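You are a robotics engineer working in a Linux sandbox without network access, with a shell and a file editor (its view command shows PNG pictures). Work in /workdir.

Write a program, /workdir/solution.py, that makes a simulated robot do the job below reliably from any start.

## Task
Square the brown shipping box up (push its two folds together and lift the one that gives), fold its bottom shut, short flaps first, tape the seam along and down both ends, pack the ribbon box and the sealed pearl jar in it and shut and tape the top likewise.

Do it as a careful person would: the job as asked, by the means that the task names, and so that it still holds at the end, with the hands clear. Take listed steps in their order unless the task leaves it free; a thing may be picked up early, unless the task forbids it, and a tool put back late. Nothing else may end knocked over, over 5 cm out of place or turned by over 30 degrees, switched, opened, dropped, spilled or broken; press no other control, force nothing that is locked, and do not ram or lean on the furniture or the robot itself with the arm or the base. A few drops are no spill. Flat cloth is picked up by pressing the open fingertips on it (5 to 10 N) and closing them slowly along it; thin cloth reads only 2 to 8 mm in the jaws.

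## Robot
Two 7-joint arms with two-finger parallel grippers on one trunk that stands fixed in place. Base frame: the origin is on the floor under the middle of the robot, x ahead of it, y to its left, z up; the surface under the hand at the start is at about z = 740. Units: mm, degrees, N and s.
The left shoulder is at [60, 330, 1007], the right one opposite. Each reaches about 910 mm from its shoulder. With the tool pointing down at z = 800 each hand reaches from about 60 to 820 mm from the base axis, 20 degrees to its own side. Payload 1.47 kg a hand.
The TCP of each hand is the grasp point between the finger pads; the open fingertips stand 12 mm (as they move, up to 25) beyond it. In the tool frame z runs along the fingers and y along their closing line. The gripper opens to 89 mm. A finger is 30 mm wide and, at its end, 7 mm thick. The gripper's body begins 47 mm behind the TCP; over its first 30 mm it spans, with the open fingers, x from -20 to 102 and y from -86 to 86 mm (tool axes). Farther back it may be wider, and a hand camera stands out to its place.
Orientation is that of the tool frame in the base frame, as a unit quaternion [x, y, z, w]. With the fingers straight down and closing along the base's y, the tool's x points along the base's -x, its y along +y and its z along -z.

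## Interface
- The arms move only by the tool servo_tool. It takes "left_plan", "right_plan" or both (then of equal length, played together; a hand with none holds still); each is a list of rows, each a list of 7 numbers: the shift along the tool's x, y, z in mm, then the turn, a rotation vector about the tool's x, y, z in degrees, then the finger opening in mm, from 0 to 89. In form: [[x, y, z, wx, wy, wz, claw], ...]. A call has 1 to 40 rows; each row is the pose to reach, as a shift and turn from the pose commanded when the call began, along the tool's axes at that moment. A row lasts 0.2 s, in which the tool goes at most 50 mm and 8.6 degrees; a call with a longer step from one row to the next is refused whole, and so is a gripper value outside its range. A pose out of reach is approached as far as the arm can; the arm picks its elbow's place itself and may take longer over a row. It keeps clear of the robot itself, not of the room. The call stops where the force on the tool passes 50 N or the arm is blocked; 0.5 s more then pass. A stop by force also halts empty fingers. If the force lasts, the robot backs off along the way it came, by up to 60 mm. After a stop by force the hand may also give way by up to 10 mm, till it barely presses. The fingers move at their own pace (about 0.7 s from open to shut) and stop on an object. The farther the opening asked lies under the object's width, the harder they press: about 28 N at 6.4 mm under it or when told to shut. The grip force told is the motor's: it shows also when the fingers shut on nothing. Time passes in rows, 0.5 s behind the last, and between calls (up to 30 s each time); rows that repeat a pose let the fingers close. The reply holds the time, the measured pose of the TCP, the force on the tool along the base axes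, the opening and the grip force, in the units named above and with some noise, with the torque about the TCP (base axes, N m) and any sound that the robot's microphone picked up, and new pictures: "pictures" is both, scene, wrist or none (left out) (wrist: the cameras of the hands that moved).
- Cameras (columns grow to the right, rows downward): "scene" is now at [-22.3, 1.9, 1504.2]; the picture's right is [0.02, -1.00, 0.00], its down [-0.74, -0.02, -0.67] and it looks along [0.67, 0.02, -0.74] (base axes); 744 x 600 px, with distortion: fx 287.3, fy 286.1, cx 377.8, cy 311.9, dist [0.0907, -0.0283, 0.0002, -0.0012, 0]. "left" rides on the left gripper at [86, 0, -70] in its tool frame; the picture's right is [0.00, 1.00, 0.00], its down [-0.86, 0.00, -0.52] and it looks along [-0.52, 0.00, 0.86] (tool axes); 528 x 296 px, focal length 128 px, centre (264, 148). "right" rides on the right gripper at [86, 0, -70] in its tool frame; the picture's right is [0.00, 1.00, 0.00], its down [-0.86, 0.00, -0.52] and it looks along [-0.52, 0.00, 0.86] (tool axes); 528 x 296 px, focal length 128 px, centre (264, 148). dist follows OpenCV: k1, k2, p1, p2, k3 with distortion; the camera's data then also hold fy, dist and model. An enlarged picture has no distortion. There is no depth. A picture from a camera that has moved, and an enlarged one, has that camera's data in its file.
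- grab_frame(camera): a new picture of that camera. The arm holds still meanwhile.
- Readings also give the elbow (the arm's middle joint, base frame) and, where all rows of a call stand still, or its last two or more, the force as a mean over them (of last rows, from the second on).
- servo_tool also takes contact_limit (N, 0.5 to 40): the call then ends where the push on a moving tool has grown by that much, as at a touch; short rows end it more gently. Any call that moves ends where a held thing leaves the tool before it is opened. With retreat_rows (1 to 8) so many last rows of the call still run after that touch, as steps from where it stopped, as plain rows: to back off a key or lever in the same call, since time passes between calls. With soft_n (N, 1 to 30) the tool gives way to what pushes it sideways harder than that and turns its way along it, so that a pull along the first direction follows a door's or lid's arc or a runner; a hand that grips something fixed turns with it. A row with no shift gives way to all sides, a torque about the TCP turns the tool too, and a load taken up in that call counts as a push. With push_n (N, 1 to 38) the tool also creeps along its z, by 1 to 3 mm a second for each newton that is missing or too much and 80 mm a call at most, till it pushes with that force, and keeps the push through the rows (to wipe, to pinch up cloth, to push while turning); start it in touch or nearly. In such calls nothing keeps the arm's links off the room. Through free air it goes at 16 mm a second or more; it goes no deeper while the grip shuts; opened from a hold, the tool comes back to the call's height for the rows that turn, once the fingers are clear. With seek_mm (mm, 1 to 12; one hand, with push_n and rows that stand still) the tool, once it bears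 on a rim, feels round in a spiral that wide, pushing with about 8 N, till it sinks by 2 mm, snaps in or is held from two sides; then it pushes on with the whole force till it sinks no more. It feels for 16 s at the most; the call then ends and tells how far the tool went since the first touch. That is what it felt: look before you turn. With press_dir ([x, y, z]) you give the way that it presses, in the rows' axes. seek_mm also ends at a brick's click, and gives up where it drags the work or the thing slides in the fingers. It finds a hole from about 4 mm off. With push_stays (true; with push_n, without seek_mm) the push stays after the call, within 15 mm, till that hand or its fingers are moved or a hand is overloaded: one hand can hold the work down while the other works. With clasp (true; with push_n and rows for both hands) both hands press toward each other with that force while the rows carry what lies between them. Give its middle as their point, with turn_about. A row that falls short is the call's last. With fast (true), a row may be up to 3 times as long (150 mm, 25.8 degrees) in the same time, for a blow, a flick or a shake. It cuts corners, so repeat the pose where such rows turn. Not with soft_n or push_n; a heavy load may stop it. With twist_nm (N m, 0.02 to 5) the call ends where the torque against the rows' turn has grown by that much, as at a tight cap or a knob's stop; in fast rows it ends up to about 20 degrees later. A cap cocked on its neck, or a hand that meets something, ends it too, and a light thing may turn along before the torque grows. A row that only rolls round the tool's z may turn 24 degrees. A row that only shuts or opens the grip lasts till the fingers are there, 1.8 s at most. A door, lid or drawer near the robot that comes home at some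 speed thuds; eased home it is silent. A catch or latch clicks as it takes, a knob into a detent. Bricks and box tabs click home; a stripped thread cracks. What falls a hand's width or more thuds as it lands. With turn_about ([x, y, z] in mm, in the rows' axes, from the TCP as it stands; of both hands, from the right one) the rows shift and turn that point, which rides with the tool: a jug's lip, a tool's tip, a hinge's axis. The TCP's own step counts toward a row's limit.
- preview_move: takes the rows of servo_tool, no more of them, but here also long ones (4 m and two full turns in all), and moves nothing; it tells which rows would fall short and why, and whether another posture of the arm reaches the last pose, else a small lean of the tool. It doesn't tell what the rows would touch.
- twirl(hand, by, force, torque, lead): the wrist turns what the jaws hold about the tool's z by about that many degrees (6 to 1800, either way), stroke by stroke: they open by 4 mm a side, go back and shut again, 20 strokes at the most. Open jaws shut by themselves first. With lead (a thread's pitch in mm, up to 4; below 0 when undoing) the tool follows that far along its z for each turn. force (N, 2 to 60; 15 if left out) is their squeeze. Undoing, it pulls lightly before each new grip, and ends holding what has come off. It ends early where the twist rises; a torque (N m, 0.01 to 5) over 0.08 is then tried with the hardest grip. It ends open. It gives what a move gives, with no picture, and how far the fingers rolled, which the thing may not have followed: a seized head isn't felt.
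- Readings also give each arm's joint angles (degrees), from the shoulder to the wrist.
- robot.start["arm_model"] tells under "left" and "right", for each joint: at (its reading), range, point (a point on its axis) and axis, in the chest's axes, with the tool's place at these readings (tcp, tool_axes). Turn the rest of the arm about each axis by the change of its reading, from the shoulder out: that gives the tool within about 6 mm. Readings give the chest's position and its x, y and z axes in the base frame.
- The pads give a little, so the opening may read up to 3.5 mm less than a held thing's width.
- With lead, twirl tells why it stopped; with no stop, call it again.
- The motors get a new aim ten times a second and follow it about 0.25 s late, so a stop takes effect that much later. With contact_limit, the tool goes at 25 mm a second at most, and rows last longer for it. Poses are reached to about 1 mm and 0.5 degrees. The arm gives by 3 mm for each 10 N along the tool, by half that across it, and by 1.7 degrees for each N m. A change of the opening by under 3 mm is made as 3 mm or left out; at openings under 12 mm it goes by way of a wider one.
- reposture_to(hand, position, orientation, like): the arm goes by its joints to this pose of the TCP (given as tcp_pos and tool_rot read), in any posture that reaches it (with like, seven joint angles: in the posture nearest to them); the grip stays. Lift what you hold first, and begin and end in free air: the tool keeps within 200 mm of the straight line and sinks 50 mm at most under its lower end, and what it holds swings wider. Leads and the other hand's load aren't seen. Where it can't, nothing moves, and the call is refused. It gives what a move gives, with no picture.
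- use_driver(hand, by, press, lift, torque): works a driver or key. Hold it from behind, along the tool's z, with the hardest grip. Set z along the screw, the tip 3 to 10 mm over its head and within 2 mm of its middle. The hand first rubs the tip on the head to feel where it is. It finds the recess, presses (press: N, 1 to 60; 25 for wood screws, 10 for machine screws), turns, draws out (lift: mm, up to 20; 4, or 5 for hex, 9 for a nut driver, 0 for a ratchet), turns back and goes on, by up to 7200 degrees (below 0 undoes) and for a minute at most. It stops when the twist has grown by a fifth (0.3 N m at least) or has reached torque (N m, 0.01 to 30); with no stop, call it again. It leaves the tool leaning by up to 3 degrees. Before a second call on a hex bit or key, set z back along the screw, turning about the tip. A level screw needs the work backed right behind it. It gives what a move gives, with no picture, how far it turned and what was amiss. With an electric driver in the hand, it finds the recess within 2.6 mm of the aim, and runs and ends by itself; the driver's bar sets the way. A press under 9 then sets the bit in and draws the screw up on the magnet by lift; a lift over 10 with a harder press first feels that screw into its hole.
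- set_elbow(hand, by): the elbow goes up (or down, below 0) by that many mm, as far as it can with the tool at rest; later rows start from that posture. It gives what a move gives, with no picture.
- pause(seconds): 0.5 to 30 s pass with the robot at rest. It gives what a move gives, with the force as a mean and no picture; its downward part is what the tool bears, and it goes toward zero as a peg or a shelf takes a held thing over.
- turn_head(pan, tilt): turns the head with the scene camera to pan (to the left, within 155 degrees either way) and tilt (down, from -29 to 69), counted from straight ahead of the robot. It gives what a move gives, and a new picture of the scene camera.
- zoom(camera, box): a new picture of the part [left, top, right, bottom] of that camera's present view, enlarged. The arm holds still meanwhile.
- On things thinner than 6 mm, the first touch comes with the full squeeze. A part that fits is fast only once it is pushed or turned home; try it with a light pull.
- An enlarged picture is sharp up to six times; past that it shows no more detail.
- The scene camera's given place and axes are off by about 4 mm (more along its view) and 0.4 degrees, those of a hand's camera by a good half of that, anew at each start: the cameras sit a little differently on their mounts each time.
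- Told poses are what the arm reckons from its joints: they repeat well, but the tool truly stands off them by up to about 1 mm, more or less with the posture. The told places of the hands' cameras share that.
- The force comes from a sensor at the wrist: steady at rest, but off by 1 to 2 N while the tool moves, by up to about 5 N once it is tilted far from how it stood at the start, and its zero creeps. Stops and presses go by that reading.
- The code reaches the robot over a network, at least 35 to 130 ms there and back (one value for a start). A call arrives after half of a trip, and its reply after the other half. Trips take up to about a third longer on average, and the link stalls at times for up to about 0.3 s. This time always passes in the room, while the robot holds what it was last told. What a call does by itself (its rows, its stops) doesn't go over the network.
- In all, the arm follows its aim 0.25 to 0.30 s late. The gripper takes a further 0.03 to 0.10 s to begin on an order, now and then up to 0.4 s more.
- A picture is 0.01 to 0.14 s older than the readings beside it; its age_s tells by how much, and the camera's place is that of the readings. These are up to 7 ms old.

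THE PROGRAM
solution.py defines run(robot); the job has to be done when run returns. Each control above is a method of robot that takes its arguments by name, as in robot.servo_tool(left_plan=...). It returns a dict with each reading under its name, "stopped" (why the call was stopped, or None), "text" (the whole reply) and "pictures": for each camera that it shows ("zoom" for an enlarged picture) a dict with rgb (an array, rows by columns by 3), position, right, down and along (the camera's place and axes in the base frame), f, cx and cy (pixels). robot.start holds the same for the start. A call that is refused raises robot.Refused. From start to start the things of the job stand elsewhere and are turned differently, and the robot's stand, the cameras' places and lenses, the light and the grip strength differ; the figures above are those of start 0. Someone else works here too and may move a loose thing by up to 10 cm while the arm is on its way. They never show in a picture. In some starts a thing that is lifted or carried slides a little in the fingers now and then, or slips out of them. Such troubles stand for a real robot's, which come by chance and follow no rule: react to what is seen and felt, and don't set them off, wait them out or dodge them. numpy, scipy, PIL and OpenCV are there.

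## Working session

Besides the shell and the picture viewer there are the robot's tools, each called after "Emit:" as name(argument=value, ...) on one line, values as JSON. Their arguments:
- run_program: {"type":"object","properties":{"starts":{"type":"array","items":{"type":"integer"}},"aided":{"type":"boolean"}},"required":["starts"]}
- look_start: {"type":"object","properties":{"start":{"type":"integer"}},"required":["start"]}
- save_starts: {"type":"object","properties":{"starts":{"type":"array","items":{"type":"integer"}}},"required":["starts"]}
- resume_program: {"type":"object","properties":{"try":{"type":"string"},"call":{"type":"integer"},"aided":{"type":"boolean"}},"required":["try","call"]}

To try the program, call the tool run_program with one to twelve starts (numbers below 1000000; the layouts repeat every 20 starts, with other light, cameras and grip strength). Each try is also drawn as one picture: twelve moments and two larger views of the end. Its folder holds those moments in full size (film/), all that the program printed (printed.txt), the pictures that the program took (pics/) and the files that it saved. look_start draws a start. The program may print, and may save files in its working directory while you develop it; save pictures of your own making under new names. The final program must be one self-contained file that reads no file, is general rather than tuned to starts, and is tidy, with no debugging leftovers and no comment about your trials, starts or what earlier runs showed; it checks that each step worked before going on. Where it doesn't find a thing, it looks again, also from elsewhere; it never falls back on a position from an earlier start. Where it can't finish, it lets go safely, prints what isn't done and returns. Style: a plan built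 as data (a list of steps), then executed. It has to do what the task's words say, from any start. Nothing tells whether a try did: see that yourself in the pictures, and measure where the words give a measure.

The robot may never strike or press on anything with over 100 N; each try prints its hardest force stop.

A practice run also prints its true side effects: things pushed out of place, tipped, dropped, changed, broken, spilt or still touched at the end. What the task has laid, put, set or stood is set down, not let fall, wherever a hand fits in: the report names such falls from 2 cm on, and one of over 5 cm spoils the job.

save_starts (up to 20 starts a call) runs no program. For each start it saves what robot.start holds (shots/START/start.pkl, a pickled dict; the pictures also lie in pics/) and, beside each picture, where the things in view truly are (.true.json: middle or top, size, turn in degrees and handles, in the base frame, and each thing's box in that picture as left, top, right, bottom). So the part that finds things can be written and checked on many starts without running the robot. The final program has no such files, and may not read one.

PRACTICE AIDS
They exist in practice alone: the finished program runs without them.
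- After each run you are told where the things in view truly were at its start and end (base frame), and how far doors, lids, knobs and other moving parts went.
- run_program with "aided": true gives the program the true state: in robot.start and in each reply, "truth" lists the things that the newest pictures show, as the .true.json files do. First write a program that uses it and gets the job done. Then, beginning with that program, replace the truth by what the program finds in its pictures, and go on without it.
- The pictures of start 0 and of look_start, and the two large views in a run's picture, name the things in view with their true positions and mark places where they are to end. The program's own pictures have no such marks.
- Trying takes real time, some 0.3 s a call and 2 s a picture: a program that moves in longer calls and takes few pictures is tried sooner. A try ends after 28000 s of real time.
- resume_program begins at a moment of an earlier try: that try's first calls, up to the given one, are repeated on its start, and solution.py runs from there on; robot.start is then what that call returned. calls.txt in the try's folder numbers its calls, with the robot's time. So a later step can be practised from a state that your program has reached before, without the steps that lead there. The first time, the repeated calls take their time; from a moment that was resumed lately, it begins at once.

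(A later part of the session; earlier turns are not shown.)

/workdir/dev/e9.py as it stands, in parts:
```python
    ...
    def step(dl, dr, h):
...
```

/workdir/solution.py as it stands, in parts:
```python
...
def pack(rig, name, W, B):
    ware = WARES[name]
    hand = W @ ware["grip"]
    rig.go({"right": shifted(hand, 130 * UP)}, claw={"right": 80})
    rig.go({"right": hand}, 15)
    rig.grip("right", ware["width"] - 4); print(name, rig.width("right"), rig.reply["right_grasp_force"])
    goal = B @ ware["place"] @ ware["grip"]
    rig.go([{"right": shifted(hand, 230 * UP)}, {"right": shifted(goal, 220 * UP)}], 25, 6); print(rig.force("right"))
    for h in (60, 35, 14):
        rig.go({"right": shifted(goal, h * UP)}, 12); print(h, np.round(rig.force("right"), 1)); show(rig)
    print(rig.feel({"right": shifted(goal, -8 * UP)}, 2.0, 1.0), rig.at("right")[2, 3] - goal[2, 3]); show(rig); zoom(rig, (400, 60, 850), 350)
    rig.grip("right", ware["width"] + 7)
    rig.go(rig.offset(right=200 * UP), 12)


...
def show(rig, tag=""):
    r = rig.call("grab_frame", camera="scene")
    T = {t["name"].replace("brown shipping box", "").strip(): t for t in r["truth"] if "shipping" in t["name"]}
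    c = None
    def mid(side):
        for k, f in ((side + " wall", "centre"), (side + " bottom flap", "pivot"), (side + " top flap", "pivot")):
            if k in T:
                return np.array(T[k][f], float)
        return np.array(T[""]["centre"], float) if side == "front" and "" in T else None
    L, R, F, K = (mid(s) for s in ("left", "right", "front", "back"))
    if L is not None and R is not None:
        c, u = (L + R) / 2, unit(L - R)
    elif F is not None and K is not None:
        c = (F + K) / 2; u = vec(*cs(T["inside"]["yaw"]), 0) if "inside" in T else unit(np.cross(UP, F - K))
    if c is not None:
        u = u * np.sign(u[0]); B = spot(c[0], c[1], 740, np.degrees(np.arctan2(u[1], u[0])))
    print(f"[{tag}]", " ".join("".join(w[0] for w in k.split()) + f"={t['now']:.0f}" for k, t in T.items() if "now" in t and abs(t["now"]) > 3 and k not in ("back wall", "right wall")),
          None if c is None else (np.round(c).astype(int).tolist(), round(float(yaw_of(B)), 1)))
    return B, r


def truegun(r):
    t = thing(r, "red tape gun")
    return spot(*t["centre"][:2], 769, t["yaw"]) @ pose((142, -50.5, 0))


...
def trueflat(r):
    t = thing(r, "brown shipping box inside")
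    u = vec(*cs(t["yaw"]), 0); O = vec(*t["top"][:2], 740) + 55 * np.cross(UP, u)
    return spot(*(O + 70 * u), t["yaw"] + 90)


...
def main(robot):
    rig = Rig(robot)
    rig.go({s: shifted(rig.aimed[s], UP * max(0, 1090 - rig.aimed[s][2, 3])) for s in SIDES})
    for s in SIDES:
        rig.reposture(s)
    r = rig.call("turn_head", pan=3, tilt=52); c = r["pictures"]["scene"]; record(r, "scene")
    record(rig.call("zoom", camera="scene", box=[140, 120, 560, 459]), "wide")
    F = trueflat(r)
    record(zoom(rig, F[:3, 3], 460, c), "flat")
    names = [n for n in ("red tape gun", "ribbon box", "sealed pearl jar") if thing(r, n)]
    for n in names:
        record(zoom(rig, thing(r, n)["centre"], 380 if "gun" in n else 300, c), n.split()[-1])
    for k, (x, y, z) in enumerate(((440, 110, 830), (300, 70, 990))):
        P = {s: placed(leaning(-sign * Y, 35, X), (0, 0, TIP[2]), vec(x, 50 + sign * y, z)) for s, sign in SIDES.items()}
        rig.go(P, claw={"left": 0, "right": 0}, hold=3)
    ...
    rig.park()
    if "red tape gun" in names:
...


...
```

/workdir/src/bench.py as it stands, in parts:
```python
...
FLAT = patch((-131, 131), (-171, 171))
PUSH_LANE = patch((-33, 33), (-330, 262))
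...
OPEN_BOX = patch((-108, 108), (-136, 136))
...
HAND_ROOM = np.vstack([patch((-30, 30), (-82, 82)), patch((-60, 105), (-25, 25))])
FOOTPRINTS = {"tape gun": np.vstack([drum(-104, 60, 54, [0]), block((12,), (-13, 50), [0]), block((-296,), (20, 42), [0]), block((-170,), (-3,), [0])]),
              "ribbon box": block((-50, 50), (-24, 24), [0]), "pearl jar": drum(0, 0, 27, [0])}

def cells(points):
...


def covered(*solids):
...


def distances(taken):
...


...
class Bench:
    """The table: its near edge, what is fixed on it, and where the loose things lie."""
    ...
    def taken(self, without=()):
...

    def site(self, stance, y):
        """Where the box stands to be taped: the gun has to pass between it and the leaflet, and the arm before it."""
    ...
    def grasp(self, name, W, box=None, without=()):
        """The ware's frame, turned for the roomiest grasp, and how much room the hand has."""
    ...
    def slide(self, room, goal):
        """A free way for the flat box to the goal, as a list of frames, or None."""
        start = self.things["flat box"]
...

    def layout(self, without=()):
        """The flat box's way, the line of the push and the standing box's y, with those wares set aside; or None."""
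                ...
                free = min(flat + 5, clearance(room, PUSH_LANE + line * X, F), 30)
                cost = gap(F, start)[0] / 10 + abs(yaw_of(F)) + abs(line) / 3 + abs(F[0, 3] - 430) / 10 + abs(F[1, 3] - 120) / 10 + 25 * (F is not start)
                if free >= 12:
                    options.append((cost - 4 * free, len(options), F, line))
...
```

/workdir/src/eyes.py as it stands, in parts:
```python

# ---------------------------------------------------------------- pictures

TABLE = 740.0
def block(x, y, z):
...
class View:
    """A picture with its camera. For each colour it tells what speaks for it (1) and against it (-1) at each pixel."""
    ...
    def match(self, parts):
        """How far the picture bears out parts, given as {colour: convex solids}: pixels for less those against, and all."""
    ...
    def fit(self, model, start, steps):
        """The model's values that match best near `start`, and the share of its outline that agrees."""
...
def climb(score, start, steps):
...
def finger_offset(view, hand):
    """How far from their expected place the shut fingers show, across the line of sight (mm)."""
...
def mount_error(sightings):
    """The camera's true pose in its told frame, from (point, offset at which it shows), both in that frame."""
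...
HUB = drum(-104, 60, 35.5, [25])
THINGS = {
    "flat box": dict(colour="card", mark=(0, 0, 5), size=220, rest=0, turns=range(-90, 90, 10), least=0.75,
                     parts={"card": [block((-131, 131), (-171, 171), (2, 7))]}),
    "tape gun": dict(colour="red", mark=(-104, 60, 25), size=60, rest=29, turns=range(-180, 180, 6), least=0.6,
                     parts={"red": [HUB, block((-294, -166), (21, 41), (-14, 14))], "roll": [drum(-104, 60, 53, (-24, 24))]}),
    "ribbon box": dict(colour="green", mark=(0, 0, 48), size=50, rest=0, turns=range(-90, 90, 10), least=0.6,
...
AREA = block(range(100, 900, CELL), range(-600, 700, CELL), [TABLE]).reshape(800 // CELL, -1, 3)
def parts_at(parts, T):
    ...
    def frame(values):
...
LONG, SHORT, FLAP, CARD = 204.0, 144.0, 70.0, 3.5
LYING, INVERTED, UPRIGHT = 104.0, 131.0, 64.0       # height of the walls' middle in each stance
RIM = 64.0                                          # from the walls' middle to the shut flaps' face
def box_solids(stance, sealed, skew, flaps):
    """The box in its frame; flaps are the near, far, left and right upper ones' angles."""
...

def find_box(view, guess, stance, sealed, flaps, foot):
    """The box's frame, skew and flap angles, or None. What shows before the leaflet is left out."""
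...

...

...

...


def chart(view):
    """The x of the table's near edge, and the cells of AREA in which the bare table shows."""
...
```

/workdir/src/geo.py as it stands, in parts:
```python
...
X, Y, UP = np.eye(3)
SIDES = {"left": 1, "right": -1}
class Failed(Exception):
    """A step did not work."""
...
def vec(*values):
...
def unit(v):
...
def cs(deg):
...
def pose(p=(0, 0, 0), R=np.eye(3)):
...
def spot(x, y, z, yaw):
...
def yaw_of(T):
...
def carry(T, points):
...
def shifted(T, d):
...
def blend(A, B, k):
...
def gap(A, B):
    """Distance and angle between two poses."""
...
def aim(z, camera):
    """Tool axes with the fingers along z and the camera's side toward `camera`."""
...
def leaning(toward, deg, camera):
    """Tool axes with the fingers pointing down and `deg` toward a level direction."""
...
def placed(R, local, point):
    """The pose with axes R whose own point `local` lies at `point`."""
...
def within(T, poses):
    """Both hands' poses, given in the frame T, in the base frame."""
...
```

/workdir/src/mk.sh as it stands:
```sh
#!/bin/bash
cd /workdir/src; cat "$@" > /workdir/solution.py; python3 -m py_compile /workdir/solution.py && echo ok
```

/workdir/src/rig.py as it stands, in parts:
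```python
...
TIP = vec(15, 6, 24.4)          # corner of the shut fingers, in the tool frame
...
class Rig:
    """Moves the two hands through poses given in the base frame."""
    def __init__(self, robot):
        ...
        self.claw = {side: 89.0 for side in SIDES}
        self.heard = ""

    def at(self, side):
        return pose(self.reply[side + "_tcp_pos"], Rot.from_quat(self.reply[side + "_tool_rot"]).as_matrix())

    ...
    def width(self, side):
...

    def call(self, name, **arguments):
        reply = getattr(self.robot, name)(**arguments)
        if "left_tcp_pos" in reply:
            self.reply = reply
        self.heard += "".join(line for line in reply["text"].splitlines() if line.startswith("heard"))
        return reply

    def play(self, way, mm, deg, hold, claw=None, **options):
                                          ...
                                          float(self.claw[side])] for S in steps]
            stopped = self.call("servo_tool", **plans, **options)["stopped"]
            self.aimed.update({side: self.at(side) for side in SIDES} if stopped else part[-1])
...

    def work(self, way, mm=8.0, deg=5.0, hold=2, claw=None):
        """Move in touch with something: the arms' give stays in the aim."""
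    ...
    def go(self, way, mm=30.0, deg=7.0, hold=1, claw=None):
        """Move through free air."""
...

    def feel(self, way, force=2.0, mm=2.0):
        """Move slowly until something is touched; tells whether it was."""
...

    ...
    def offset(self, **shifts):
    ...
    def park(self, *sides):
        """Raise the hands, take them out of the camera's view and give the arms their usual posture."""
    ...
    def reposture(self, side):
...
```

View /workdir/pics/m1.png

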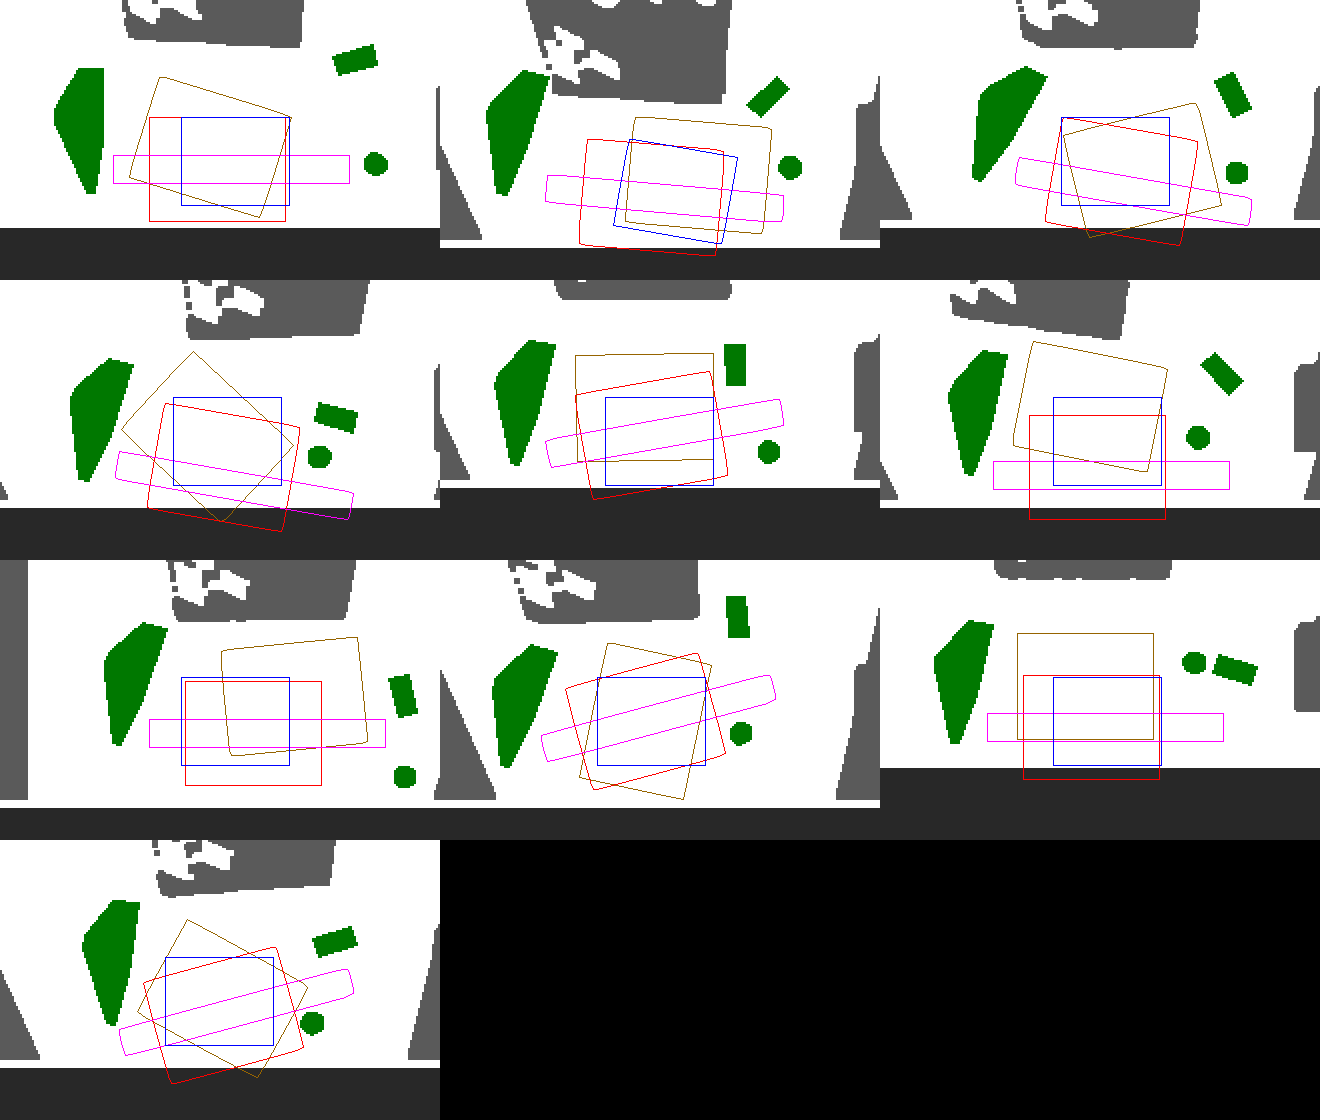

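```bash
cd /workdir && python3 - <<'EOF'
s=open('src/rig.py').read()
s=s.replace('''        self.heard = ""

    def at''','''        self.heard = ""
        self.confirm = lambda: None

    def at''')
s=s.replace('''        reply = getattr(self.robot, name)(**arguments)
''','''        try:
            reply = getattr(self.robot, name)(**arguments)
        except self.robot.Refused as refusal:
            raise Failed(f"{name} was refused: {refusal}") from refusal
''')
s=s.replace('''    def feel(self''','''    def approach(self, way, hands=tuple(SIDES)):
        """Bring shut fingers near the box, and make sure that it is still where it was seen."""
        self.go(way, claw=dict.fromkeys(hands, 0))
        self.confirm()

    def feel(self''')
s=s.replace('''    def call(self, name''','''    def holds(self, side, width):
        return abs(self.width(side) - width) < 7 and self.reply[side + "_grasp_force"] > 4

    def call(self, name''')
s=s.replace("def approach(self, way, hands=tuple(SIDES)):","def approach(self, way):").replace("dict.fromkeys(hands, 0)","dict.fromkeys(SIDES, 0)")
open('src/rig.py','w').write(s)

s=open('src/eyes.py').read()
a=s.index('def find_box'); b=s.index('def chart')
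s=s[:a]+'''def find_box(view, guess, stance, sealed, flaps):
    """The box's frame and flap angles, with how well they match; or None."""
    def model(values):
        return parts_at({"card": box_solids(stance, sealed, values[3], values[4:])}, spot(*values[:2], TABLE, values[2]))

    def rough(values):
        return model([*values, 0, *flaps])

    def score(values):
        return view.match(model(values))[0] - np.abs(values[3:] - usual) @ vec(5, 3, 3, 3, 3)

    starts = [(*(guess[:2, 3] + shift[:2]), yaw_of(guess)) for shift in block(*[range(-120, 121, 30)] * 2, [0])]
    values, _ = view.fit(rough, max(starts, key=lambda values: view.match(rough(values))[0]), (15, 15, 8))
    usual = vec(0, *flaps)
    values = vec(*values, *usual)
    for _ in range(2):
        values = climb(score, values, (5, 5, 3, 4, 15, 15, 15, 15))
    outline = view.outline(model(values)["card"])
    rim = cv2.dilate(outline, np.ones((15, 15), np.uint8)) - outline
    inside, outside = view.colours["card"][outline > 0], view.colours["card"][rim > 0]
    if (inside > 0.5).mean() < 0.3 or (inside < -0.5).mean() > 0.06 or (outside > 0.5).mean() > 0.25:
        return None
    return score(values), spot(*values[:2], TABLE, values[2]), values[3], values[4:]


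'''+s[b:]+'''

class Eyes:
    """Takes the pictures."""

    def __init__(self, rig):
        self.rig, self.mount, self.tables, self.head = rig, np.eye(4), {}, None

    def view(self, camera, picture, mount):
        view = View(picture, mount, self.tables.get(camera))
        self.tables.setdefault(camera, view.table)
        return view

    def turn(self, pan=3):
        self.head = self.rig.call("turn_head", pan=pan, tilt=52)["pictures"]["scene"]

    def zoom(self, points):
        """The head camera's view, enlarged round these points."""
        head, size = self.head, vec(*self.head["rgb"].shape[1::-1])
        local = (points - head["position"]) @ np.column_stack([head[axis] for axis in ("right", "down", "along")])
        slopes = local[:, :2] / local[:, 2:]
        pixels = vec(head["cx"], head["cy"]) + head["f"] * slopes * (1 + head["dist"][0] * (slopes ** 2).sum(1, keepdims=True))
        half = size * min(0.5, (np.ptp(pixels, axis=0) / size).max() / 2)
        middle = np.clip((pixels.min(0) + pixels.max(0)) / 2, half, size - half)
        reply = self.rig.call("zoom", camera="scene", box=[int(edge) for edge in (*(middle - half), *(middle + half))])
        return self.view("scene", reply["pictures"]["zoom"], self.mount)

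    def wide(self):
        return self.zoom(np.vstack([block((190,), (-420, 500), [TABLE]), block((820,), (-520, 620), [TABLE])]))

    def wrist(self, side):
        return self.view(side, self.rig.call("grab_frame", camera=side)["pictures"][side], np.eye(4))

    def calibrate(self):
        """Find how the head camera truly sits, from where it sees the fingertips."""
        self.mount, sightings = np.eye(4), []
        for x, y, z in ((430, 120, 850), (310, 75, 1000)):
            self.rig.go({side: placed(leaning(-sign * Y, 35, X), (0, 0, TIP[2]), vec(x, 50 + sign * y, z)) for side, sign in SIDES.items()},
                        hold=3, claw=dict.fromkeys(SIDES, 0))
            view = self.zoom(block((x - 60, x + 60), (-20 - y, 120 + y), [z]))
            for side in SIDES:
                hand = self.rig.at(side)
                sightings.append((carry(np.linalg.inv(view.camera) @ hand, (0, 0, 15)), finger_offset(view, hand)))
        self.rig.park()
        self.mount, misfit = mount_error(sightings)
        if misfit > 2:
            raise Failed("the fingertips were not seen clearly")
'''
open('src/eyes.py','w').write(s)

s=open('src/bench.py').read()
s=s.replace("def layout(self, without=()):","def layout(self, without, inertia):").replace("+ 25 * (F is not start)","+ inertia * (F is not start)")
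s=s.replace("if free >= 12:","if free >= 12 and carry(F, block([line], (-190, 190), [0]))[:, 0].min() > self.edge + 35:")
s+='''
    def lay_by(self, name, way, line, y):
        """The nearest place for a ware that is out of the way of all the work."""
        F = way[-1] if way else self.things["flat box"]
        needed = [carry(T, FLAT) for T in (*way, F, self.things["flat box"])] + [carry(F, PUSH_LANE + line * X), carry(self.site(UPRIGHT, y), 1.7 * OPEN_BOX)]
        room = distances(self.taken((name,)) | covered(*needed) | (AREA[..., 0] < self.edge))
        places = AREA[(AREA[..., 0] < 650) & (AREA[..., 1] < y - 100) & (AREA[..., 1] > -450)]
        worth = np.minimum(room[tuple(cells(places).T)], 85) - np.linalg.norm(places - self.things[name][:3, 3], axis=1) / 20
        return places[np.argmax(worth)]
'''
open('src/bench.py','w').write(s)
EOF
cat > src/acts.py <<'EOF'


# ---------------------------------------------------------------- handling the box
# A box frame lies on the table under the box's middle, x ahead and y to the left. Standing, x runs along the seam.

def drag(rig, way):
    """Press the flat box with both hands and slide it along its way."""
    bias = spot(0, 0, 0, -yaw_of(blend(way[0], way[-1], 0.5)))

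    def hands(F, heights):
        return {side: F @ bias @ placed(leaning(-sign * Y, 10, X), (0, 0, TIP[2]), vec(0, sign * 90, heights[side])) for side, sign in SIDES.items()}

    rig.approach(hands(way[0], dict.fromkeys(SIDES, 130)))
    rig.go(hands(way[0], dict.fromkeys(SIDES, 25)))
    heights = {}
    for side in SIDES:
        if not rig.feel({side: hands(way[0], {"left": -3, "right": -3})[side]}, 3.0):
            raise Failed("the flat box was not felt")
        heights[side] = carry(rig.at(side), (0, 0, TIP[2]))[2] - TABLE - 1.0
    rig.work([hands(F, heights) for F in way], 8, 3)
    rig.go(hands(way[-1], dict.fromkeys(SIDES, 120)))


def square(rig, F, line):
    """Push the flat box's folds together, lift the right one, bend the tube past square and lay it on a short wall."""
    def finger(side, tilt, y, z):
        sign = SIDES[side]
        return F @ placed(leaning(-sign * Y, tilt, X), (0, sign * TIP[1], TIP[2]), vec(line, y, z))

    def folds(left, right, low, lift):
        return {"left": finger("left", 15, 170 - left, low["left"]), "right": finger("right", 30, right - 170, low["right"] + lift)}

    def corners(angle, rise, tilts):
        (c, s), (c2, s2) = cs(rise), cs(angle - rise)
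        return {"left": finger("left", tilts[0], 200 * c - 30, 200 * s + 3.5),
                "right": finger("right", tilts[1], -140 * c2 - 30, 140 * s2 + 4)}

    def level(angle):
        c, s = cs(angle)
        return np.degrees(np.arctan2(140 * s, 200 + 140 * c))

    def pinched(angle):
        return corners(angle, level(angle) * min(1, (angle - 30) / 40), vec(15, 30) + vec(40, 25) * np.clip((angle - 40) / 60, 0, 1))

    rig.approach(folds(-12, -12, dict.fromkeys(SIDES, 130), 0))
    rig.go(folds(-12, -12, dict.fromkeys(SIDES, 15), 0))
    low = {}
    for side in SIDES:
        if not rig.feel({side: folds(-12, -12, dict.fromkeys(SIDES, -8), 0)[side]}, 2.5, 1.0):
            raise Failed("the table was not felt beside the fold")
        low[side] = carry(rig.at(side), (0, SIDES[side] * TIP[1], TIP[2]))[2] - TABLE + {"left": 0.3, "right": 3.0}[side]
    rig.work([folds(-12, -12, low, 0), folds(3, 3, low, 1)], 2)
    rig.work([folds(4, 7, low, 20), folds(10, 19, low, 28)], 2)
    rig.work([corners(35, 2, (15, 30))] + [pinched(angle) for angle in range(40, 139, 7)], 10, 7)
    rig.work([pinched(angle) for angle in (128, 120, 112)]
             + [corners(112 - 12 * k, level(112) + (92 - level(112)) * k, (55 - 10 * k, 55 - 8 * k)) for k in np.linspace(0, 1, 8)], 10, 7)
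    across = F[:3, 1]
    rig.work(rig.offset(left=45 * across + 10 * UP, right=-25 * across + 12 * UP), 5)
    rig.go(rig.offset(left=40 * UP, right=-20 * across + 130 * UP))


def roll(rig, start, height, goal, new_height, way, hold_at):
    """Clasp the long walls and turn the box a quarter, close over the table; with way = 1 its upper side goes ahead."""
    wrists = unit(UP - way * X)

    def clasp(half):
        axes = {side: aim(-sign * Y * cs(30)[0] - wrists * cs(30)[1], X + way * UP) for side, sign in SIDES.items()}
        return {side: placed(R, (0, np.sign(R[:, 1] @ wrists) * TIP[1], TIP[2]), hold_at + SIDES[side] * half * Y) for side, R in axes.items()}

    def body(k, clear):
        c, s = cs(90 * k)
        return blend(start, goal, k) @ pose((0, 0, height * c + new_height * s + clear), turn(Y, 90 * way * k))

    rig.approach(within(body(0, 140), clasp(135)))
    rig.go(within(body(0, 0), clasp(115)))
    free = rig.force("left") - rig.force("right")
    rig.work(within(body(0, 0), clasp(80)), 6)
    for half in (75, 72, 69, 66, 63):
        rig.work(within(body(0, 0), clasp(half)), 2)
        if (rig.force("left") - rig.force("right") - free) @ start[:3, 1] > 2 * 4.0:
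            break
    else:
        raise Failed("the box was not felt between the hands")
    rig.work([within(body(k, 14), clasp(half)) for k in np.linspace(0, 1, 13)] + [within(body(1, 9), clasp(half))], 14, 5)
    rig.feel(within(body(1, -12), clasp(half)), 2.5, 1.5)
    across = goal[:3, 1]
    rig.work(rig.offset(left=30 * across, right=-30 * across), 5)
    rig.go(rig.offset(left=30 * across + 80 * UP, right=-30 * across + 80 * UP))


def on_flap(R, hinge, inward, angle, radius, face):
    """Shut fingers with axes R against a flap's outer (face = 1) or inner (-1) face; at 90 degrees the flap is shut."""
    c, s = cs(angle)
    along, normal = inward * s + UP * c, face * (UP * s - inward * c)
    corners = np.array([TIP * (i, j, 1) for i in (-1, 1) for j in (-1, 1)]) @ R.T
    leading = corners[np.argsort(-face * corners @ inward)[:2]].mean(0)
    return pose(hinge + radius * along + normal * (CARD / 2 + leading @ normal - (corners @ normal).min()) - leading, R)


def crease(rig, hands, first, bend, last):
    """Bend two flaps with a hand each, from the angle `first` to `bend`, and let them spring back."""
    rig.go(hands(first), 15)
    free = {side: rig.force(side) for side in SIDES}
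    rig.work([hands(angle) for angle in np.linspace(first, bend, int(abs(bend - first) / 10) + 2)], hold=4)
    felt = min(np.linalg.norm(rig.force(side) - free[side]) for side in SIDES)
    rig.work([hands(angle) for angle in np.linspace(bend, last, 9)], 9)
    rig.go(rig.offset(left=90 * UP, right=90 * UP))
    if felt < 1.5:
        raise Failed("a flap was not felt")


def fold_short(rig, B, top):
    """Fold both short flaps far in, so that they spring back to about level."""
    def hands(angle):
        tilt, radius = np.interp(angle, (100, 160), (16, 3)), np.interp(angle, (0, 75, 165), (48, 38, 44))
        return {side: B @ on_flap(leaning(-sign * X, tilt, sign * X), vec(sign * LONG / 2, 0, top - 6), -sign * X, angle, radius, 1)
                for side, sign in SIDES.items()}

    between = {"right": pose((400, B[1, 3] - 220, 1110), aim(-UP, Y))}
    rig.approach([between, {side: shifted(T, 70 * UP) for side, T in hands(-20).items()}])
    try:
        crease(rig, hands, -20, 171, 55)
    finally:
        rig.go([rig.offset(left=20 * UP, right=20 * UP), between])


def fold_long(rig, B, top, first):
    """Crease both long flaps shut, taking them from `first` degrees; they spring half open again."""
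    def hands(angle):
        return {side: B @ on_flap(leaning(-sign * Y, max(40, 5 - angle), X), vec(0, sign * SHORT / 2, top - 2), -sign * Y, angle, 50, 1)
                for side, sign in SIDES.items()}

    wide = {side: shifted(T, SIDES[side] * 30 * B[:3, 1]) for side, T in hands(first).items()}
    rig.approach({side: shifted(T, 90 * UP) for side, T in wide.items()})
    rig.go(wide)
    crease(rig, hands, first, 96, 25)


def flare_long(rig, B, top):
    """Bend both long flaps outward, so that a hand fits into the box."""
    def hands(angle):
        return {side: B @ on_flap(leaning(-sign * Y, 12, X), vec(0, sign * SHORT / 2, top - 2), -sign * Y, angle, 52, -1)
                for side, sign in SIDES.items()}

    rig.approach({side: shifted(T, 80 * UP) for side, T in hands(14).items()})
    crease(rig, hands, 14, -118, -40)


def raise_long(rig, B, top, first):
    """Squeeze the flared long flaps upright by their edges; pushing under them would lift the box."""
    def hands(angle, wide=0, high=0):
        c, s = cs(angle)
        return {side: B @ placed(leaning(-sign * Y, 25, X), (0, sign * 12, 2), vec(0, sign * (SHORT / 2 - FLAP * s + wide), top - 2 + FLAP * c + high))
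                for side, sign in SIDES.items()}

    rig.approach(hands(first, 25, 110))
    rig.go(hands(first, 25))
    rig.work([hands(angle) for angle in np.linspace(first, 35, 7)], 5)
    rig.work(hands(-30, 10, 15), 8)
    rig.go(rig.offset(left=60 * UP, right=60 * UP))


# ---------------------------------------------------------------- handling the wares
# A ware's frame lies on the table under its middle, x along its length; `place` is that frame in the box's.

WARES = {
    "ribbon box": dict(width=48, grip=pose((-13, 0, 54), leaning(X, 5, X)), place=pose((18, -5, 4), turn(UP, 90) @ turn(X, -15)) @ pose((0, -24, 0))),
    "pearl jar": dict(width=53, grip=pose((0, 0, 72), aim(-UP, X)), place=spot(-18, -6, 5, 52)),
}


def set_down(rig, name, hand):
    """Lower the held ware until it stands, with the hand at about this pose, and let go."""
    rig.go({"right": shifted(hand, 60 * UP)}, 15)
    if not (rig.feel({"right": shifted(hand, 25 * UP)}, 4.0, 4.0) or rig.feel({"right": shifted(hand, -10 * UP)}, 2.0, 1.5)):
        raise Failed(f"the {name} was not felt to stand")
    rig.grip("right", WARES[name]["width"] + 7)
    rig.go(rig.offset(right=200 * UP), 12)


# ---------------------------------------------------------------- handling the tape gun
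# The gun's frame: on the roller's axis, x from the handle to the roller, z up as it lies. It tapes toward its -y.

GUN_AXIS, HANDLE = 29.0, 22.0
GUN_GRIP = pose((-184, 30.5, 2), leaning(X, 9, X))
TAIL, START_LEAN = 55.0, 3.0


class Gun:
    """The tape gun in the left hand; `grip` is the hand's pose in the gun's frame."""

    def __init__(self, rig, eyes, G):
        self.rig, self.eyes, self.grip, self.slip = rig, eyes, GUN_GRIP, np.zeros(4)
        rig.go({"left": G @ GUN_GRIP}, 15)
        rig.grip("left", 0)
        if not self.held():
            raise Failed("the gun's handle is not between the fingers")
        self.seen, share = eyes.wrist("left").fit(lambda offset: self.hub(offset, GUN_GRIP), (0, 0, 0), (3, 3, 3))
        if share < 0.7 or np.abs(self.seen).max() > 12:
            raise Failed("the gun does not lie right in the hand")

    def held(self):
        return self.rig.holds("left", HANDLE)

    def hub(self, offset, grip):
        return {"red": [carry(self.rig.at("left") @ pose(offset) @ np.linalg.inv(grip), HUB)]}

    def check_grip(self):
        """See from the hub of its roll how the gun has slid and turned between the fingers."""
        def grip(slip):
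            return pose(GUN_GRIP[:3, 3] - vec(slip[0], 0, slip[1]), turn(Y, -slip[2]) @ GUN_GRIP[:3, :3])

        def model(slip):
            return self.hub(self.seen + slip[3] * Y, grip(slip))

        view = self.eyes.wrist("left")
        self.slip = climb(lambda slip: view.match(model(slip))[0] - 30 * slip[1] ** 2, self.slip, (3, 2, 3, 3))
        agreeing, area = view.match(model(self.slip))
        if not self.held() or agreeing < 0.6 * area:
            raise Failed("the gun has slipped")
        self.grip = grip(self.slip)

    def on_nose(self, G, angle):
        """The hand's pose with the gun raised from its place G on its nose, which slides on the table."""
        c, s = cs(angle)
        hand = pose((0, 0, G[2, 3] + GUN_AXIS * (c - 1) + 14 * s), G[:3, :3] @ turn(Y, angle)) @ self.grip
        hand[:2, 3] = (G @ self.grip)[:2, 3] - G[:2, 0] * angle / 60 * np.clip(G[0, 3] - 600, 0, 100)
        return hand

    def taping(self, B, s, z, lean):
        """The hand's pose with the roller over the seam at s, at height z, and the handle leaning ahead."""
        return B @ pose((s, 0, z), turn(Y, lean) @ np.column_stack([-UP, -X, Y])) @ self.grip

    def bring(self, G, B, top):
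        """Raise the gun on its nose, as it would turn in the fingers if lifted level, and take it to the box's near end."""
        def ready(aside):
            return shifted(self.taping(B, -LONG / 2 - 30, top - TAIL, START_LEAN), aside * (B[:3, 1] + 0.07 * UP))

        self.rig.work([{"left": self.on_nose(G, angle)} for angle in range(6, 61, 6)], 12)
        self.check_grip()
        self.rig.go([{"left": shifted(self.on_nose(G, 60), 30 * UP)}, {"left": ready(140)}], 20, 6)
        self.check_grip()
        if np.any(np.abs(self.slip[[0, 2]]) > (14, 9)):
            raise Failed("the gun has slid in the fingers")
        self.rig.confirm()
        self.rig.go({"left": ready(0)}, 20, 6)
        self.check_grip()
        self.rig.go({"left": ready(0)})

    def put_back(self, G, top):
        """Set the gun on its nose and lay it down at G."""
        rig = self.rig
        self.check_grip()
        lift = max(0, TABLE + top + 40 - (rig.at("left") @ np.linalg.inv(self.grip))[2, 3])
        way = [shifted(rig.aimed["left"], lift * UP), shifted(rig.aimed["left"], lift * UP + Y * np.clip(210 - rig.aimed["left"][1, 3], 0, 150))]
        rig.go([{"left": T} for T in (*way, shifted(self.on_nose(G, 60), 90 * UP))], 20, 6)
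        self.check_grip()
        rig.go({"left": shifted(self.on_nose(G, 60), 14 * UP)}, 15)
        rig.feel({"left": shifted(self.on_nose(G, 60), -10 * UP)}, 1.5)
        rig.work([{"left": self.on_nose(G, angle)} for angle in range(60, -1, -6)], 10)
        rig.grip("left", 54)
        rig.go(rig.offset(left=100 * UP))


def press_seam(rig, B, top, s):
    """Hold both long flaps down with the right hand, a finger on either side of the seam."""
    def hand(height):
        return {"right": B @ pose((s, 0, top + 19 + height), aim(-UP, X))}

    rig.go([hand(100), hand(65)], claw={"right": 86})
    free = rig.force("right")[2]
    rig.work(hand(22), 5, hold=0)
    rig.work(hand(0), 4, claw={"right": 66})
    depth = 0
    while (push := rig.force("right")[2] - free) < 18:
        depth += np.clip((20 - push) / 3, 1, 4)
        if depth > 26:
            raise Failed("the flaps were not felt under the hand")
        rig.work(hand(-depth), 2)


def release_seam(rig, B):
    rig.work(rig.offset(right=50 * UP), 10, claw={"right": 80})
    rig.go(rig.offset(right=20 * UP - 170 * B[:3, 1]))


def tape_seam(rig, gun, B, top):
    """Roll tape up the near wall, along the seam and down the far wall, and cut it there."""
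    end, ahead = LONG / 2 + CARD / 2, B[:3, 0]
    shift = np.zeros(2)

    def hand(s, z, lean):
        return {"left": gun.taping(B, s + shift[0], top + z + shift[1], lean)}

    def settle(s, z, lean, normal, force):
        """Press the roller on the card with about that force."""
        direction, give = (ahead * normal[0] + UP * normal[1]), (1.0 if normal[0] else 0.3)
        for _ in range(14):
            excess = (rig.force("left") - free) @ direction - force
            if abs(excess) < 0.15 * force:
                return
            shift[:] += np.multiply(normal, np.clip(excess * give, -3, 3))
            rig.work(hand(s, z, lean), 2)
        raise Failed("the roller does not bear on the box")

    def follow_slip(s, z, lean):
        height = hand(s, z, lean)["left"][2, 3]
        gun.check_grip()
        shift[1] += height - hand(s, z, lean)["left"][2, 3]

    press_seam(rig, B, top, 25)
    free, rig.heard = rig.force("left"), ""
    wall = end + 4
    shift[0] = -14
    rig.work(hand(-wall, -TAIL, START_LEAN))
    settle(-wall, -TAIL, START_LEAN, (-1, 0), 6)
    rig.work(hand(-wall, 3, START_LEAN), 4)
    shift[0] = 0
    rig.work([hand(-end + 2, 8, 0), hand(-end + 5, 9, 0)], 2)
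    settle(-end + 5, 9, 0, (0, 1), 11)
    for s in (-75, -55):
        rig.work(hand(s, 9, 0), 6)
        settle(s, 9, 0, (0, 1), 12)
    release_seam(rig, B)
    for s, lean, force in ((-10, 5, 11), (35, 15, 10), (70, 32, 8.5), (end - 8, 52, 7)):
        rig.work(hand(s, 9, lean), 5, 3)
        settle(s, 9, lean, (0, 1), force)
        if s == 35:
            follow_slip(s, 9, lean)
    rig.go(rig.offset(right=-80 * ahead))
    press_seam(rig, B, top, -55)
    wall = end + 5
    rig.work([hand(end + 1, 9, 52), hand(wall, 6, 52), hand(wall, -2, 52)], 2, 3)
    settle(wall, -2, 52, (1, 0), 6.5)
    rig.work(hand(wall, -62, 52), 4)
    for lean in (47, 43, 39):
        rig.work(hand(wall + 2, -62, lean), 3, 2)
        if "snap" in rig.heard or (rig.force("left") - free) @ ahead > 8:
            break
    rig.work(hand(wall + 28, -62, 40), 4, 3)
    rig.go(hand(wall + 28, 50, 25))
    release_seam(rig, B)
    rig.go(hand(40, 60, 5))
EOF
cat > src/job.py <<'EOF'


# ---------------------------------------------------------------- the job

class Job:
    """What is known of the work, and its steps. A step that fails can be begun again."""

    def __init__(self, robot):
        self.rig = Rig(robot)
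        self.eyes = Eyes(self.rig)
        self.bench = self.layout = self.gun_home = self.box = None
        self.stance, self.sealed, self.flaps = None, False, np.zeros(4)

    @property
    def top(self):
        return self.stance + RIM

    # ---- looking

    def seek(self, name, view=None):
        """Find a loose thing: in the head camera, else in the hands' cameras, else with the head turned."""
        where = AREA[..., 0] > (self.bench.edge if self.bench else 200)
        for side in (None, *SIDES):
            if (T := find(self.eyes.wrist(side) if side else view or self.eyes.wide(), name, where)) is not None:
                return T
        for pan in (30, -30):
            self.eyes.turn(pan)
            T = find(self.eyes.zoom(AREA.reshape(-1, 3)), name, where)
            self.eyes.turn()
            if T is not None:
                return T
        raise Failed(f"the {name} is not to be seen")

    def close_look(self, side, name, T):
        """Find a thing again from the hand that hovers over it."""
        near = (np.linalg.norm(AREA - T[:3, 3], axis=2) < 260) & (AREA[..., 0] > self.bench.edge)
        if (T := find(self.eyes.wrist(side), name, near)) is None:
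            raise Failed(f"the {name} is not under the hand")
        return T

    def box_view(self, B, half, height):
        """The head camera's view of the box, less what shows before the leaflet."""
        view = self.eyes.zoom(carry(B, block((-half, half), (-half, half), (0, height))))
        view.colours["card"] *= 1 - view.outline([block((self.bench.foot - 5, 3000), (-1500, 1500), [TABLE])])
        return view

    def watch(self, solids, B):
        """Have the hands' next approach make sure that nobody has moved the box."""
        def model(shift):
            return parts_at({"card": solids}, B @ spot(*shift[:2], 0, shift[2]))

        def confirm():
            view = self.box_view(B, 220, 150)
            shift, _ = view.fit(model, (0, 0, 0), (30, 30, 8))
            (before, area), (after, _) = view.match(model((0, 0, 0))), view.match(model(shift))
            if after - before > 0.05 * area:
                raise Failed("the box has been moved")

        self.rig.confirm = confirm

    def look_at_box(self, *stances):
        """Find the standing box, in its known stance or else one of those given."""
        self.rig.park()
        for half in (190, 330):
            view = self.box_view(self.box, half, 200)
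            fits = [(fit, stance) for stance in {self.stance, *stances} if (fit := find_box(view, self.box, stance, self.sealed, self.flaps))]
            if fits:
                (_, self.box, skew, self.flaps), self.stance = max(fits, key=lambda found: found[0][0])
                if abs(skew) > 25:
                    raise Failed("the box is not square")
                return self.watch(box_solids(self.stance, self.sealed, skew, self.flaps), self.box)
        raise Failed("the box is not to be seen as it should stand")

    # ---- steps

    def get_ready(self):
        rig = self.rig
        rig.go({side: shifted(rig.aimed[side], UP * max(0, 1090 - rig.aimed[side][2, 3])) for side in SIDES})
        for side in SIDES:
            rig.reposture(side)
        self.eyes.turn()
        self.eyes.wide()
        self.eyes.calibrate()

    def make_room(self):
        """Slide the flat box to where the hands have room at its folds; wares that leave none are set aside."""
        for attempt in range(7):
            self.rig.park()
            view = self.eyes.wide()
            self.bench = Bench(view, {name: self.seek(name, view) for name in THINGS})
            for aside in ((), *zip(WARES), tuple(WARES)):
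                if layout := self.bench.layout(aside, 25 + 15 * attempt):
                    break
            else:
                raise Failed("there is no room for the box")
            way, self.line, self.y = layout
            if aside:
                self.set_aside(aside[0], self.bench.lay_by(aside[0], *layout))
            elif way:
                self.watch(THINGS["flat box"]["parts"]["card"], way[0])
                drag(self.rig, [F for F in way if gap(F, way[0])[1] < 62])
            else:
                return
        raise Failed("the flat box does not come to its place")

    def square_up(self):
        self.make_room()
        F = self.bench.things["flat box"]
        if (F := find(self.box_view(F, 230, 0), "flat box", np.linalg.norm(AREA - F[:3, 3], axis=2) < 15)) is None:
            raise Failed("the flat box has been moved")
        self.watch(THINGS["flat box"]["parts"]["card"], F)
        square(self.rig, F, self.line)
        self.box, self.stance = F @ pose((0, -100, 0)), LYING
        self.look_at_box()

    def turn_box(self, stance, site, way, hold_at):
        """Roll the box a quarter turn into that stance, at the place where it is taped when it stands as `site`."""
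        self.look_at_box(stance)
        if self.stance != stance:
            goal = self.bench.site(site, self.y)
            roll(self.rig, self.box, self.stance, goal, stance, way, vec(*hold_at))
            self.box, self.flaps = goal, np.zeros(4)
            self.look_at_box(stance)
            if self.stance != stance:
                raise Failed("the box has not turned")

    def shut_short(self):
        self.look_at_box()
        fold_short(self.rig, self.box, self.top)
        self.flaps[:2] = 90

    def shut_long(self):
        self.look_at_box()
        if self.flaps[2:].min() < -22:
            raise_long(self.rig, self.box, self.top, self.flaps[2:].min() - 5)
            self.flaps[2:] = 5
            self.look_at_box()
        fold_long(self.rig, self.box, self.top, -25)
        self.flaps[2:] = 48

    def open_wide(self):
        self.look_at_box()
        flare_long(self.rig, self.box, self.top)
        self.flaps[2:] = -57
        self.look_at_box()
        if self.flaps[2:].max() > -38:
            raise Failed("the long flaps do not stay open")

    def pick_up(self, name, box=None):
        """Take a ware with the right hand and lift it a little. Gives the hand's pose as it stood."""
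        rig, ware, W = self.rig, WARES[name], self.seek(name)
        for _ in range(4):
            self.bench.things[name] = W
            hand = self.bench.grasp(name, W, box)[0] @ ware["grip"]
            if gap(rig.at("right"), shifted(hand, 170 * UP))[0] < 25:
                break
            rig.go({"right": shifted(hand, 170 * UP)}, claw={"right": ware["width"] + 22})
            W = self.close_look("right", name, W)
        rig.go([{"right": shifted(hand, height * UP)} for height in (150, 0)], 18)
        rig.grip("right", ware["width"] - 4)
        if not rig.holds("right", ware["width"]):
            raise Failed(f"the {name} is not between the fingers")
        return hand

    def set_aside(self, name, place):
        hand = self.pick_up(name)
        goal = shifted(hand, place - self.bench.things[name][:3, 3])
        self.rig.go([{"right": shifted(T, 80 * UP)} for T in (hand, goal)], 20)
        set_down(self.rig, name, goal)

    def pack(self, name):
        self.look_at_box()
        rig, hand, goal = self.rig, self.pick_up(name, self.box), self.box @ WARES[name]["place"] @ WARES[name]["grip"]
        rig.go([{"right": shifted(hand, 215 * UP)}, {"right": shifted(goal, 215 * UP)}], 25, 6)
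        set_down(rig, name, goal)
        del self.bench.things[name]

    def tape(self):
        self.look_at_box()
        rig, G = self.rig, self.seek("tape gun")
        for _ in range(4):
            rig.go({"left": shifted(G @ GUN_GRIP, 130 * UP)}, claw={"left": 54})
            G = self.close_look("left", "tape gun", G)
            if gap(rig.at("left"), shifted(G @ GUN_GRIP, 130 * UP))[0] < 25:
                break
        rig.go({"left": shifted(G @ GUN_GRIP, 110 * UP)})
        gun = Gun(rig, self.eyes, G)
        try:
            gun.bring(G, self.box, self.top)
            tape_seam(rig, gun, self.box, self.top)
            self.flaps[2:] = 90
        finally:
            if rig.aimed["right"][2, 3] < TABLE + self.top + 40:
                release_seam(rig, self.box)
            if gun.held():
                gun.put_back(G, self.top)
        self.look_at_box()
        self.sealed = True

    def let_go(self):
        """Get the hands free and clear, whatever they were doing."""
        rig = self.rig
        rig.aimed = {side: rig.at(side) for side in SIDES}
        rig.park()


PLAN = [
    ("get ready", Job.get_ready),
    ("square the box up", Job.square_up),
    ("stand it bottom up", Job.turn_box, INVERTED, INVERTED, 1, (-15, 0, 15)),
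    ("fold the bottom's short flaps", Job.shut_short),
    ("fold the bottom's long flaps", Job.shut_long),
    ("tape the bottom", Job.tape),
    ("lay the box on its end", Job.turn_box, LYING, UPRIGHT, -1, (12, 0, 25)),
    ("stand it upright", Job.turn_box, UPRIGHT, UPRIGHT, -1, (42, 0, 35)),
    ("open its top wide", Job.open_wide),
    ("pack the ribbon box", Job.pack, "ribbon box"),
    ("pack the pearl jar", Job.pack, "pearl jar"),
    ("fold the top's short flaps", Job.shut_short),
    ("fold the top's long flaps", Job.shut_long),
    ("tape the top", Job.tape),
]
ATTEMPTS = 4


def run(robot):
    job = Job(robot)
    for number, (title, step, *arguments) in enumerate(PLAN):
        for _ in range(ATTEMPTS):
            try:
                step(job, *arguments)
                break
            except Failed as trouble:
                print(f"{title}: {trouble}")
                job.let_go()
        else:
            print("Not done:", "; ".join(title for title, *_ in PLAN[number:]))
            return
    print("The box is packed and taped.")
EOF
cat > src/hooks.py <<'EOF'


# ================================================================ DEV HOOKS
import pickle, traceback
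STEPS, TRIES, VERBOSE = 99, 1, False
DEV = {"n": 0, "truth": {}, "rig": None, "log": []}


def note(*a, loud=True):
    line = " ".join(str(x) for x in a).replace("np.float64", "")
    open("log.txt", "a").write(f"{DEV['n']:4d} {line}\n")
    if loud and VERBOSE:
        print(line)


def r1(v):
    return np.round(np.asarray(v, float), 1).tolist()


_call = Rig.call
def call(self, name, **kw):
    r = _call(self, name, **kw); DEV["n"] += 1; DEV["rig"] = self
    if r.get("pictures") and r.get("truth"):
        DEV["truth"] = {t["name"].replace("brown shipping box", "box"): t for t in r["truth"]}
    where = [f.name + ":" + str(f.lineno) for f in traceback.extract_stack()[:-1] if "solution" in f.filename and f.name not in ("play", "work", "go", "run", "feel", "call", "wrapped")][-2:]
    heard = "".join(l for l in r["text"].splitlines() if l.startswith("heard"))
    if name == "servo_tool":
        note("   ", where[-1] if where else "", *(f"{s[0]}{np.round(self.at(s)[:3, 3]).astype(int).tolist()} F{r1(self.force(s))} w{self.width(s):.0f}" for s in SIDES if s + "_plan" in kw or np.abs(self.force(s)).max() > 5),
             "J4=%d" % r["left_joint angles"][3] if r["left_joint angles"][3] > 172 else "", r["stopped"] or "", heard, loud=False)
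    else:
        note("   ", name, kw.get("camera", ""), where, heard, loud=False)
    return r
Rig.call = call


def true_box():
    T = DEV["truth"]
    def mid(side):
        for k, f in ((f"box {side} wall", "centre"), (f"box {side} bottom flap", "pivot"), (f"box {side} top flap", "pivot")):
            if k in T:
                return vec(*T[k][f])
        return vec(*T["box"]["centre"]) if side == "front" and "box" in T else None
    L, R, F, K = (mid(s) for s in ("left", "right", "front", "back"))
    c = (L + R) / 2 if L is not None and R is not None else (F + K) / 2 if F is not None and K is not None else None
    flaps = " ".join("".join(w[0] for w in k.split()[1:]) + f"={t['now']:.0f}" for k, t in sorted(T.items()) if k.startswith("box") and "now" in t and abs(t["now"]) > 3 and k not in ("box back wall", "box right wall"))
    return None if c is None else r1(c), T.get("box inside", {}).get("yaw"), flaps


def truth_of(name):
    T = DEV["truth"]
    if name == "flat box" and "box inside" in T:
        t = T["box inside"]; u = vec(*cs(t["yaw"]), 0); O = vec(*t["top"][:2], 740) + 55 * np.cross(UP, u)
        return spot(*(O + 70 * u), t["yaw"] + 90)
    t = T.get({"tape gun": "red tape gun", "pearl jar": "sealed pearl jar"}.get(name, name))
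    return t and (spot(*t["centre"][:2], 769, t["yaw"]) @ pose((142, -50.5, 0)) if name == "tape gun" else spot(*t["centre"][:2], 740, t["yaw"]))


_find = find
def find(view, name, where):
    T, G = _find(view, name, where), truth_of(name)
    note("  find", name, None if T is None else (r1(T[:2, 3]), round(yaw_of(T))), "" if T is None or G is None else ("err", r1((T - G)[:2, 3]), round((yaw_of(T) - yaw_of(G) + 90) % 180 - 90, 1)), loud=False)
    return T


_find_box = find_box
def find_box(view, guess, stance, sealed, flaps):
    r = _find_box(view, guess, stance, sealed, flaps)
    note("  box", stance, r and (round(r[0]), r1(r[1][:2, 3]), round(yaw_of(r[1]), 1), round(r[2], 1), np.round(r[3]).tolist()), "true", *true_box())
    return r


_check = Gun.check_grip
def check_grip(self):
    try:
        _check(self)
    finally:
        note("  slip", r1(self.slip), "seen", r1(self.seen))
Gun.check_grip = check_grip


_layout = Bench.layout
def layout(self, without, inertia):
    r = _layout(self, without, inertia)
    pickle.dump(self, open(f"bench_{DEV['n']:03d}.pkl", "wb")) if False else pickle.dump(self.__dict__, open(f"bench_{DEV['n']:03d}.pkl", "wb"))
    note("  layout", self.edge, self.foot, without, r and ((r1(r[0][-1][:2, 3]), round(yaw_of(r[0][-1]))) if r[0] else "stay", r[1:]))
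    return r
Bench.layout = layout


def state(job):
    return {k: v for k, v in job.__dict__.items() if k not in ("rig", "eyes", "bench")}, job.bench and job.bench.__dict__, {k: v for k, v in job.eyes.__dict__.items() if k != "rig"}


RESUME = None
_run = run
def run(robot):
    global ATTEMPTS
    ATTEMPTS = TRIES
    first, saved = 0, None
    if RESUME:
        first, DEV["n"], saved = pickle.loads(__import__("zlib").decompress(__import__("base64").b64decode(RESUME)))
    def wrap(k, title, step):
        def wrapped(job, *a):
            if saved and k == first and job.bench is None:
                job.__dict__.update(saved[0]); job.bench = Bench.__new__(Bench); job.bench.__dict__.update(saved[1] or {}); job.eyes.__dict__.update(saved[2])
                job.rig.claw = {s: float(np.clip(job.rig.width(s), 0, 89)) * (job.rig.reply[s + "_grasp_force"] < 10) for s in SIDES}
            s = state(job); s[2]["head"] = s[2]["head"] and {**s[2]["head"], "rgb": np.zeros(s[2]["head"]["rgb"].shape, np.uint8)}
            pickle.dump((k, DEV["n"], s), open(f"state_{k:02d}_{DEV['n']:03d}.pkl", "wb"))
            note(f"== {k} {title} t={job.rig.reply['t']:.0f}")
            try:
                step(job, *a)
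            except Failed as e:
                note("!! FAILED", e, [(f.name, f.lineno) for f in traceback.extract_tb(e.__traceback__)][1:]); raise
        return wrapped
    PLAN[:] = [(title, wrap(k, title, step), *a) for k, (title, step, *a) in enumerate(PLAN)][first:STEPS]
    try:
        _run(robot)
    except Exception as e:
        print("CRASH", repr(e)[:200], [(f.name, f.lineno) for f in traceback.extract_tb(e.__traceback__)][1:])
EOF
cat > src/build.sh <<'EOF'
#!/bin/bash
# build.sh            -> final program
# build.sh dev 'STEPS=3' [state.pkl] -> with dev hooks
cd /workdir/src; cat geo.py rig.py eyes.py acts.py bench.py job.py > /workdir/solution.py
if [ "$1" = dev ]; then cat hooks.py >> /workdir/solution.py; echo "$2" >> /workdir/solution.py
  if [ -n "$3" ]; then python3 -c "import sys,zlib,base64; print('RESUME =',repr(base64.b64encode(zlib.compress(open(sys.argv[1],'rb').read())).decode()))" /workdir/$3 >> /workdir/solution.py; fi
fi
python3 -m py_compile /workdir/solution.py && echo ok
EOF
chmod +x src/build.sh; src/build.sh dev 'STEPS=3'; python3 -c "import solution"
```

```text
ok
```

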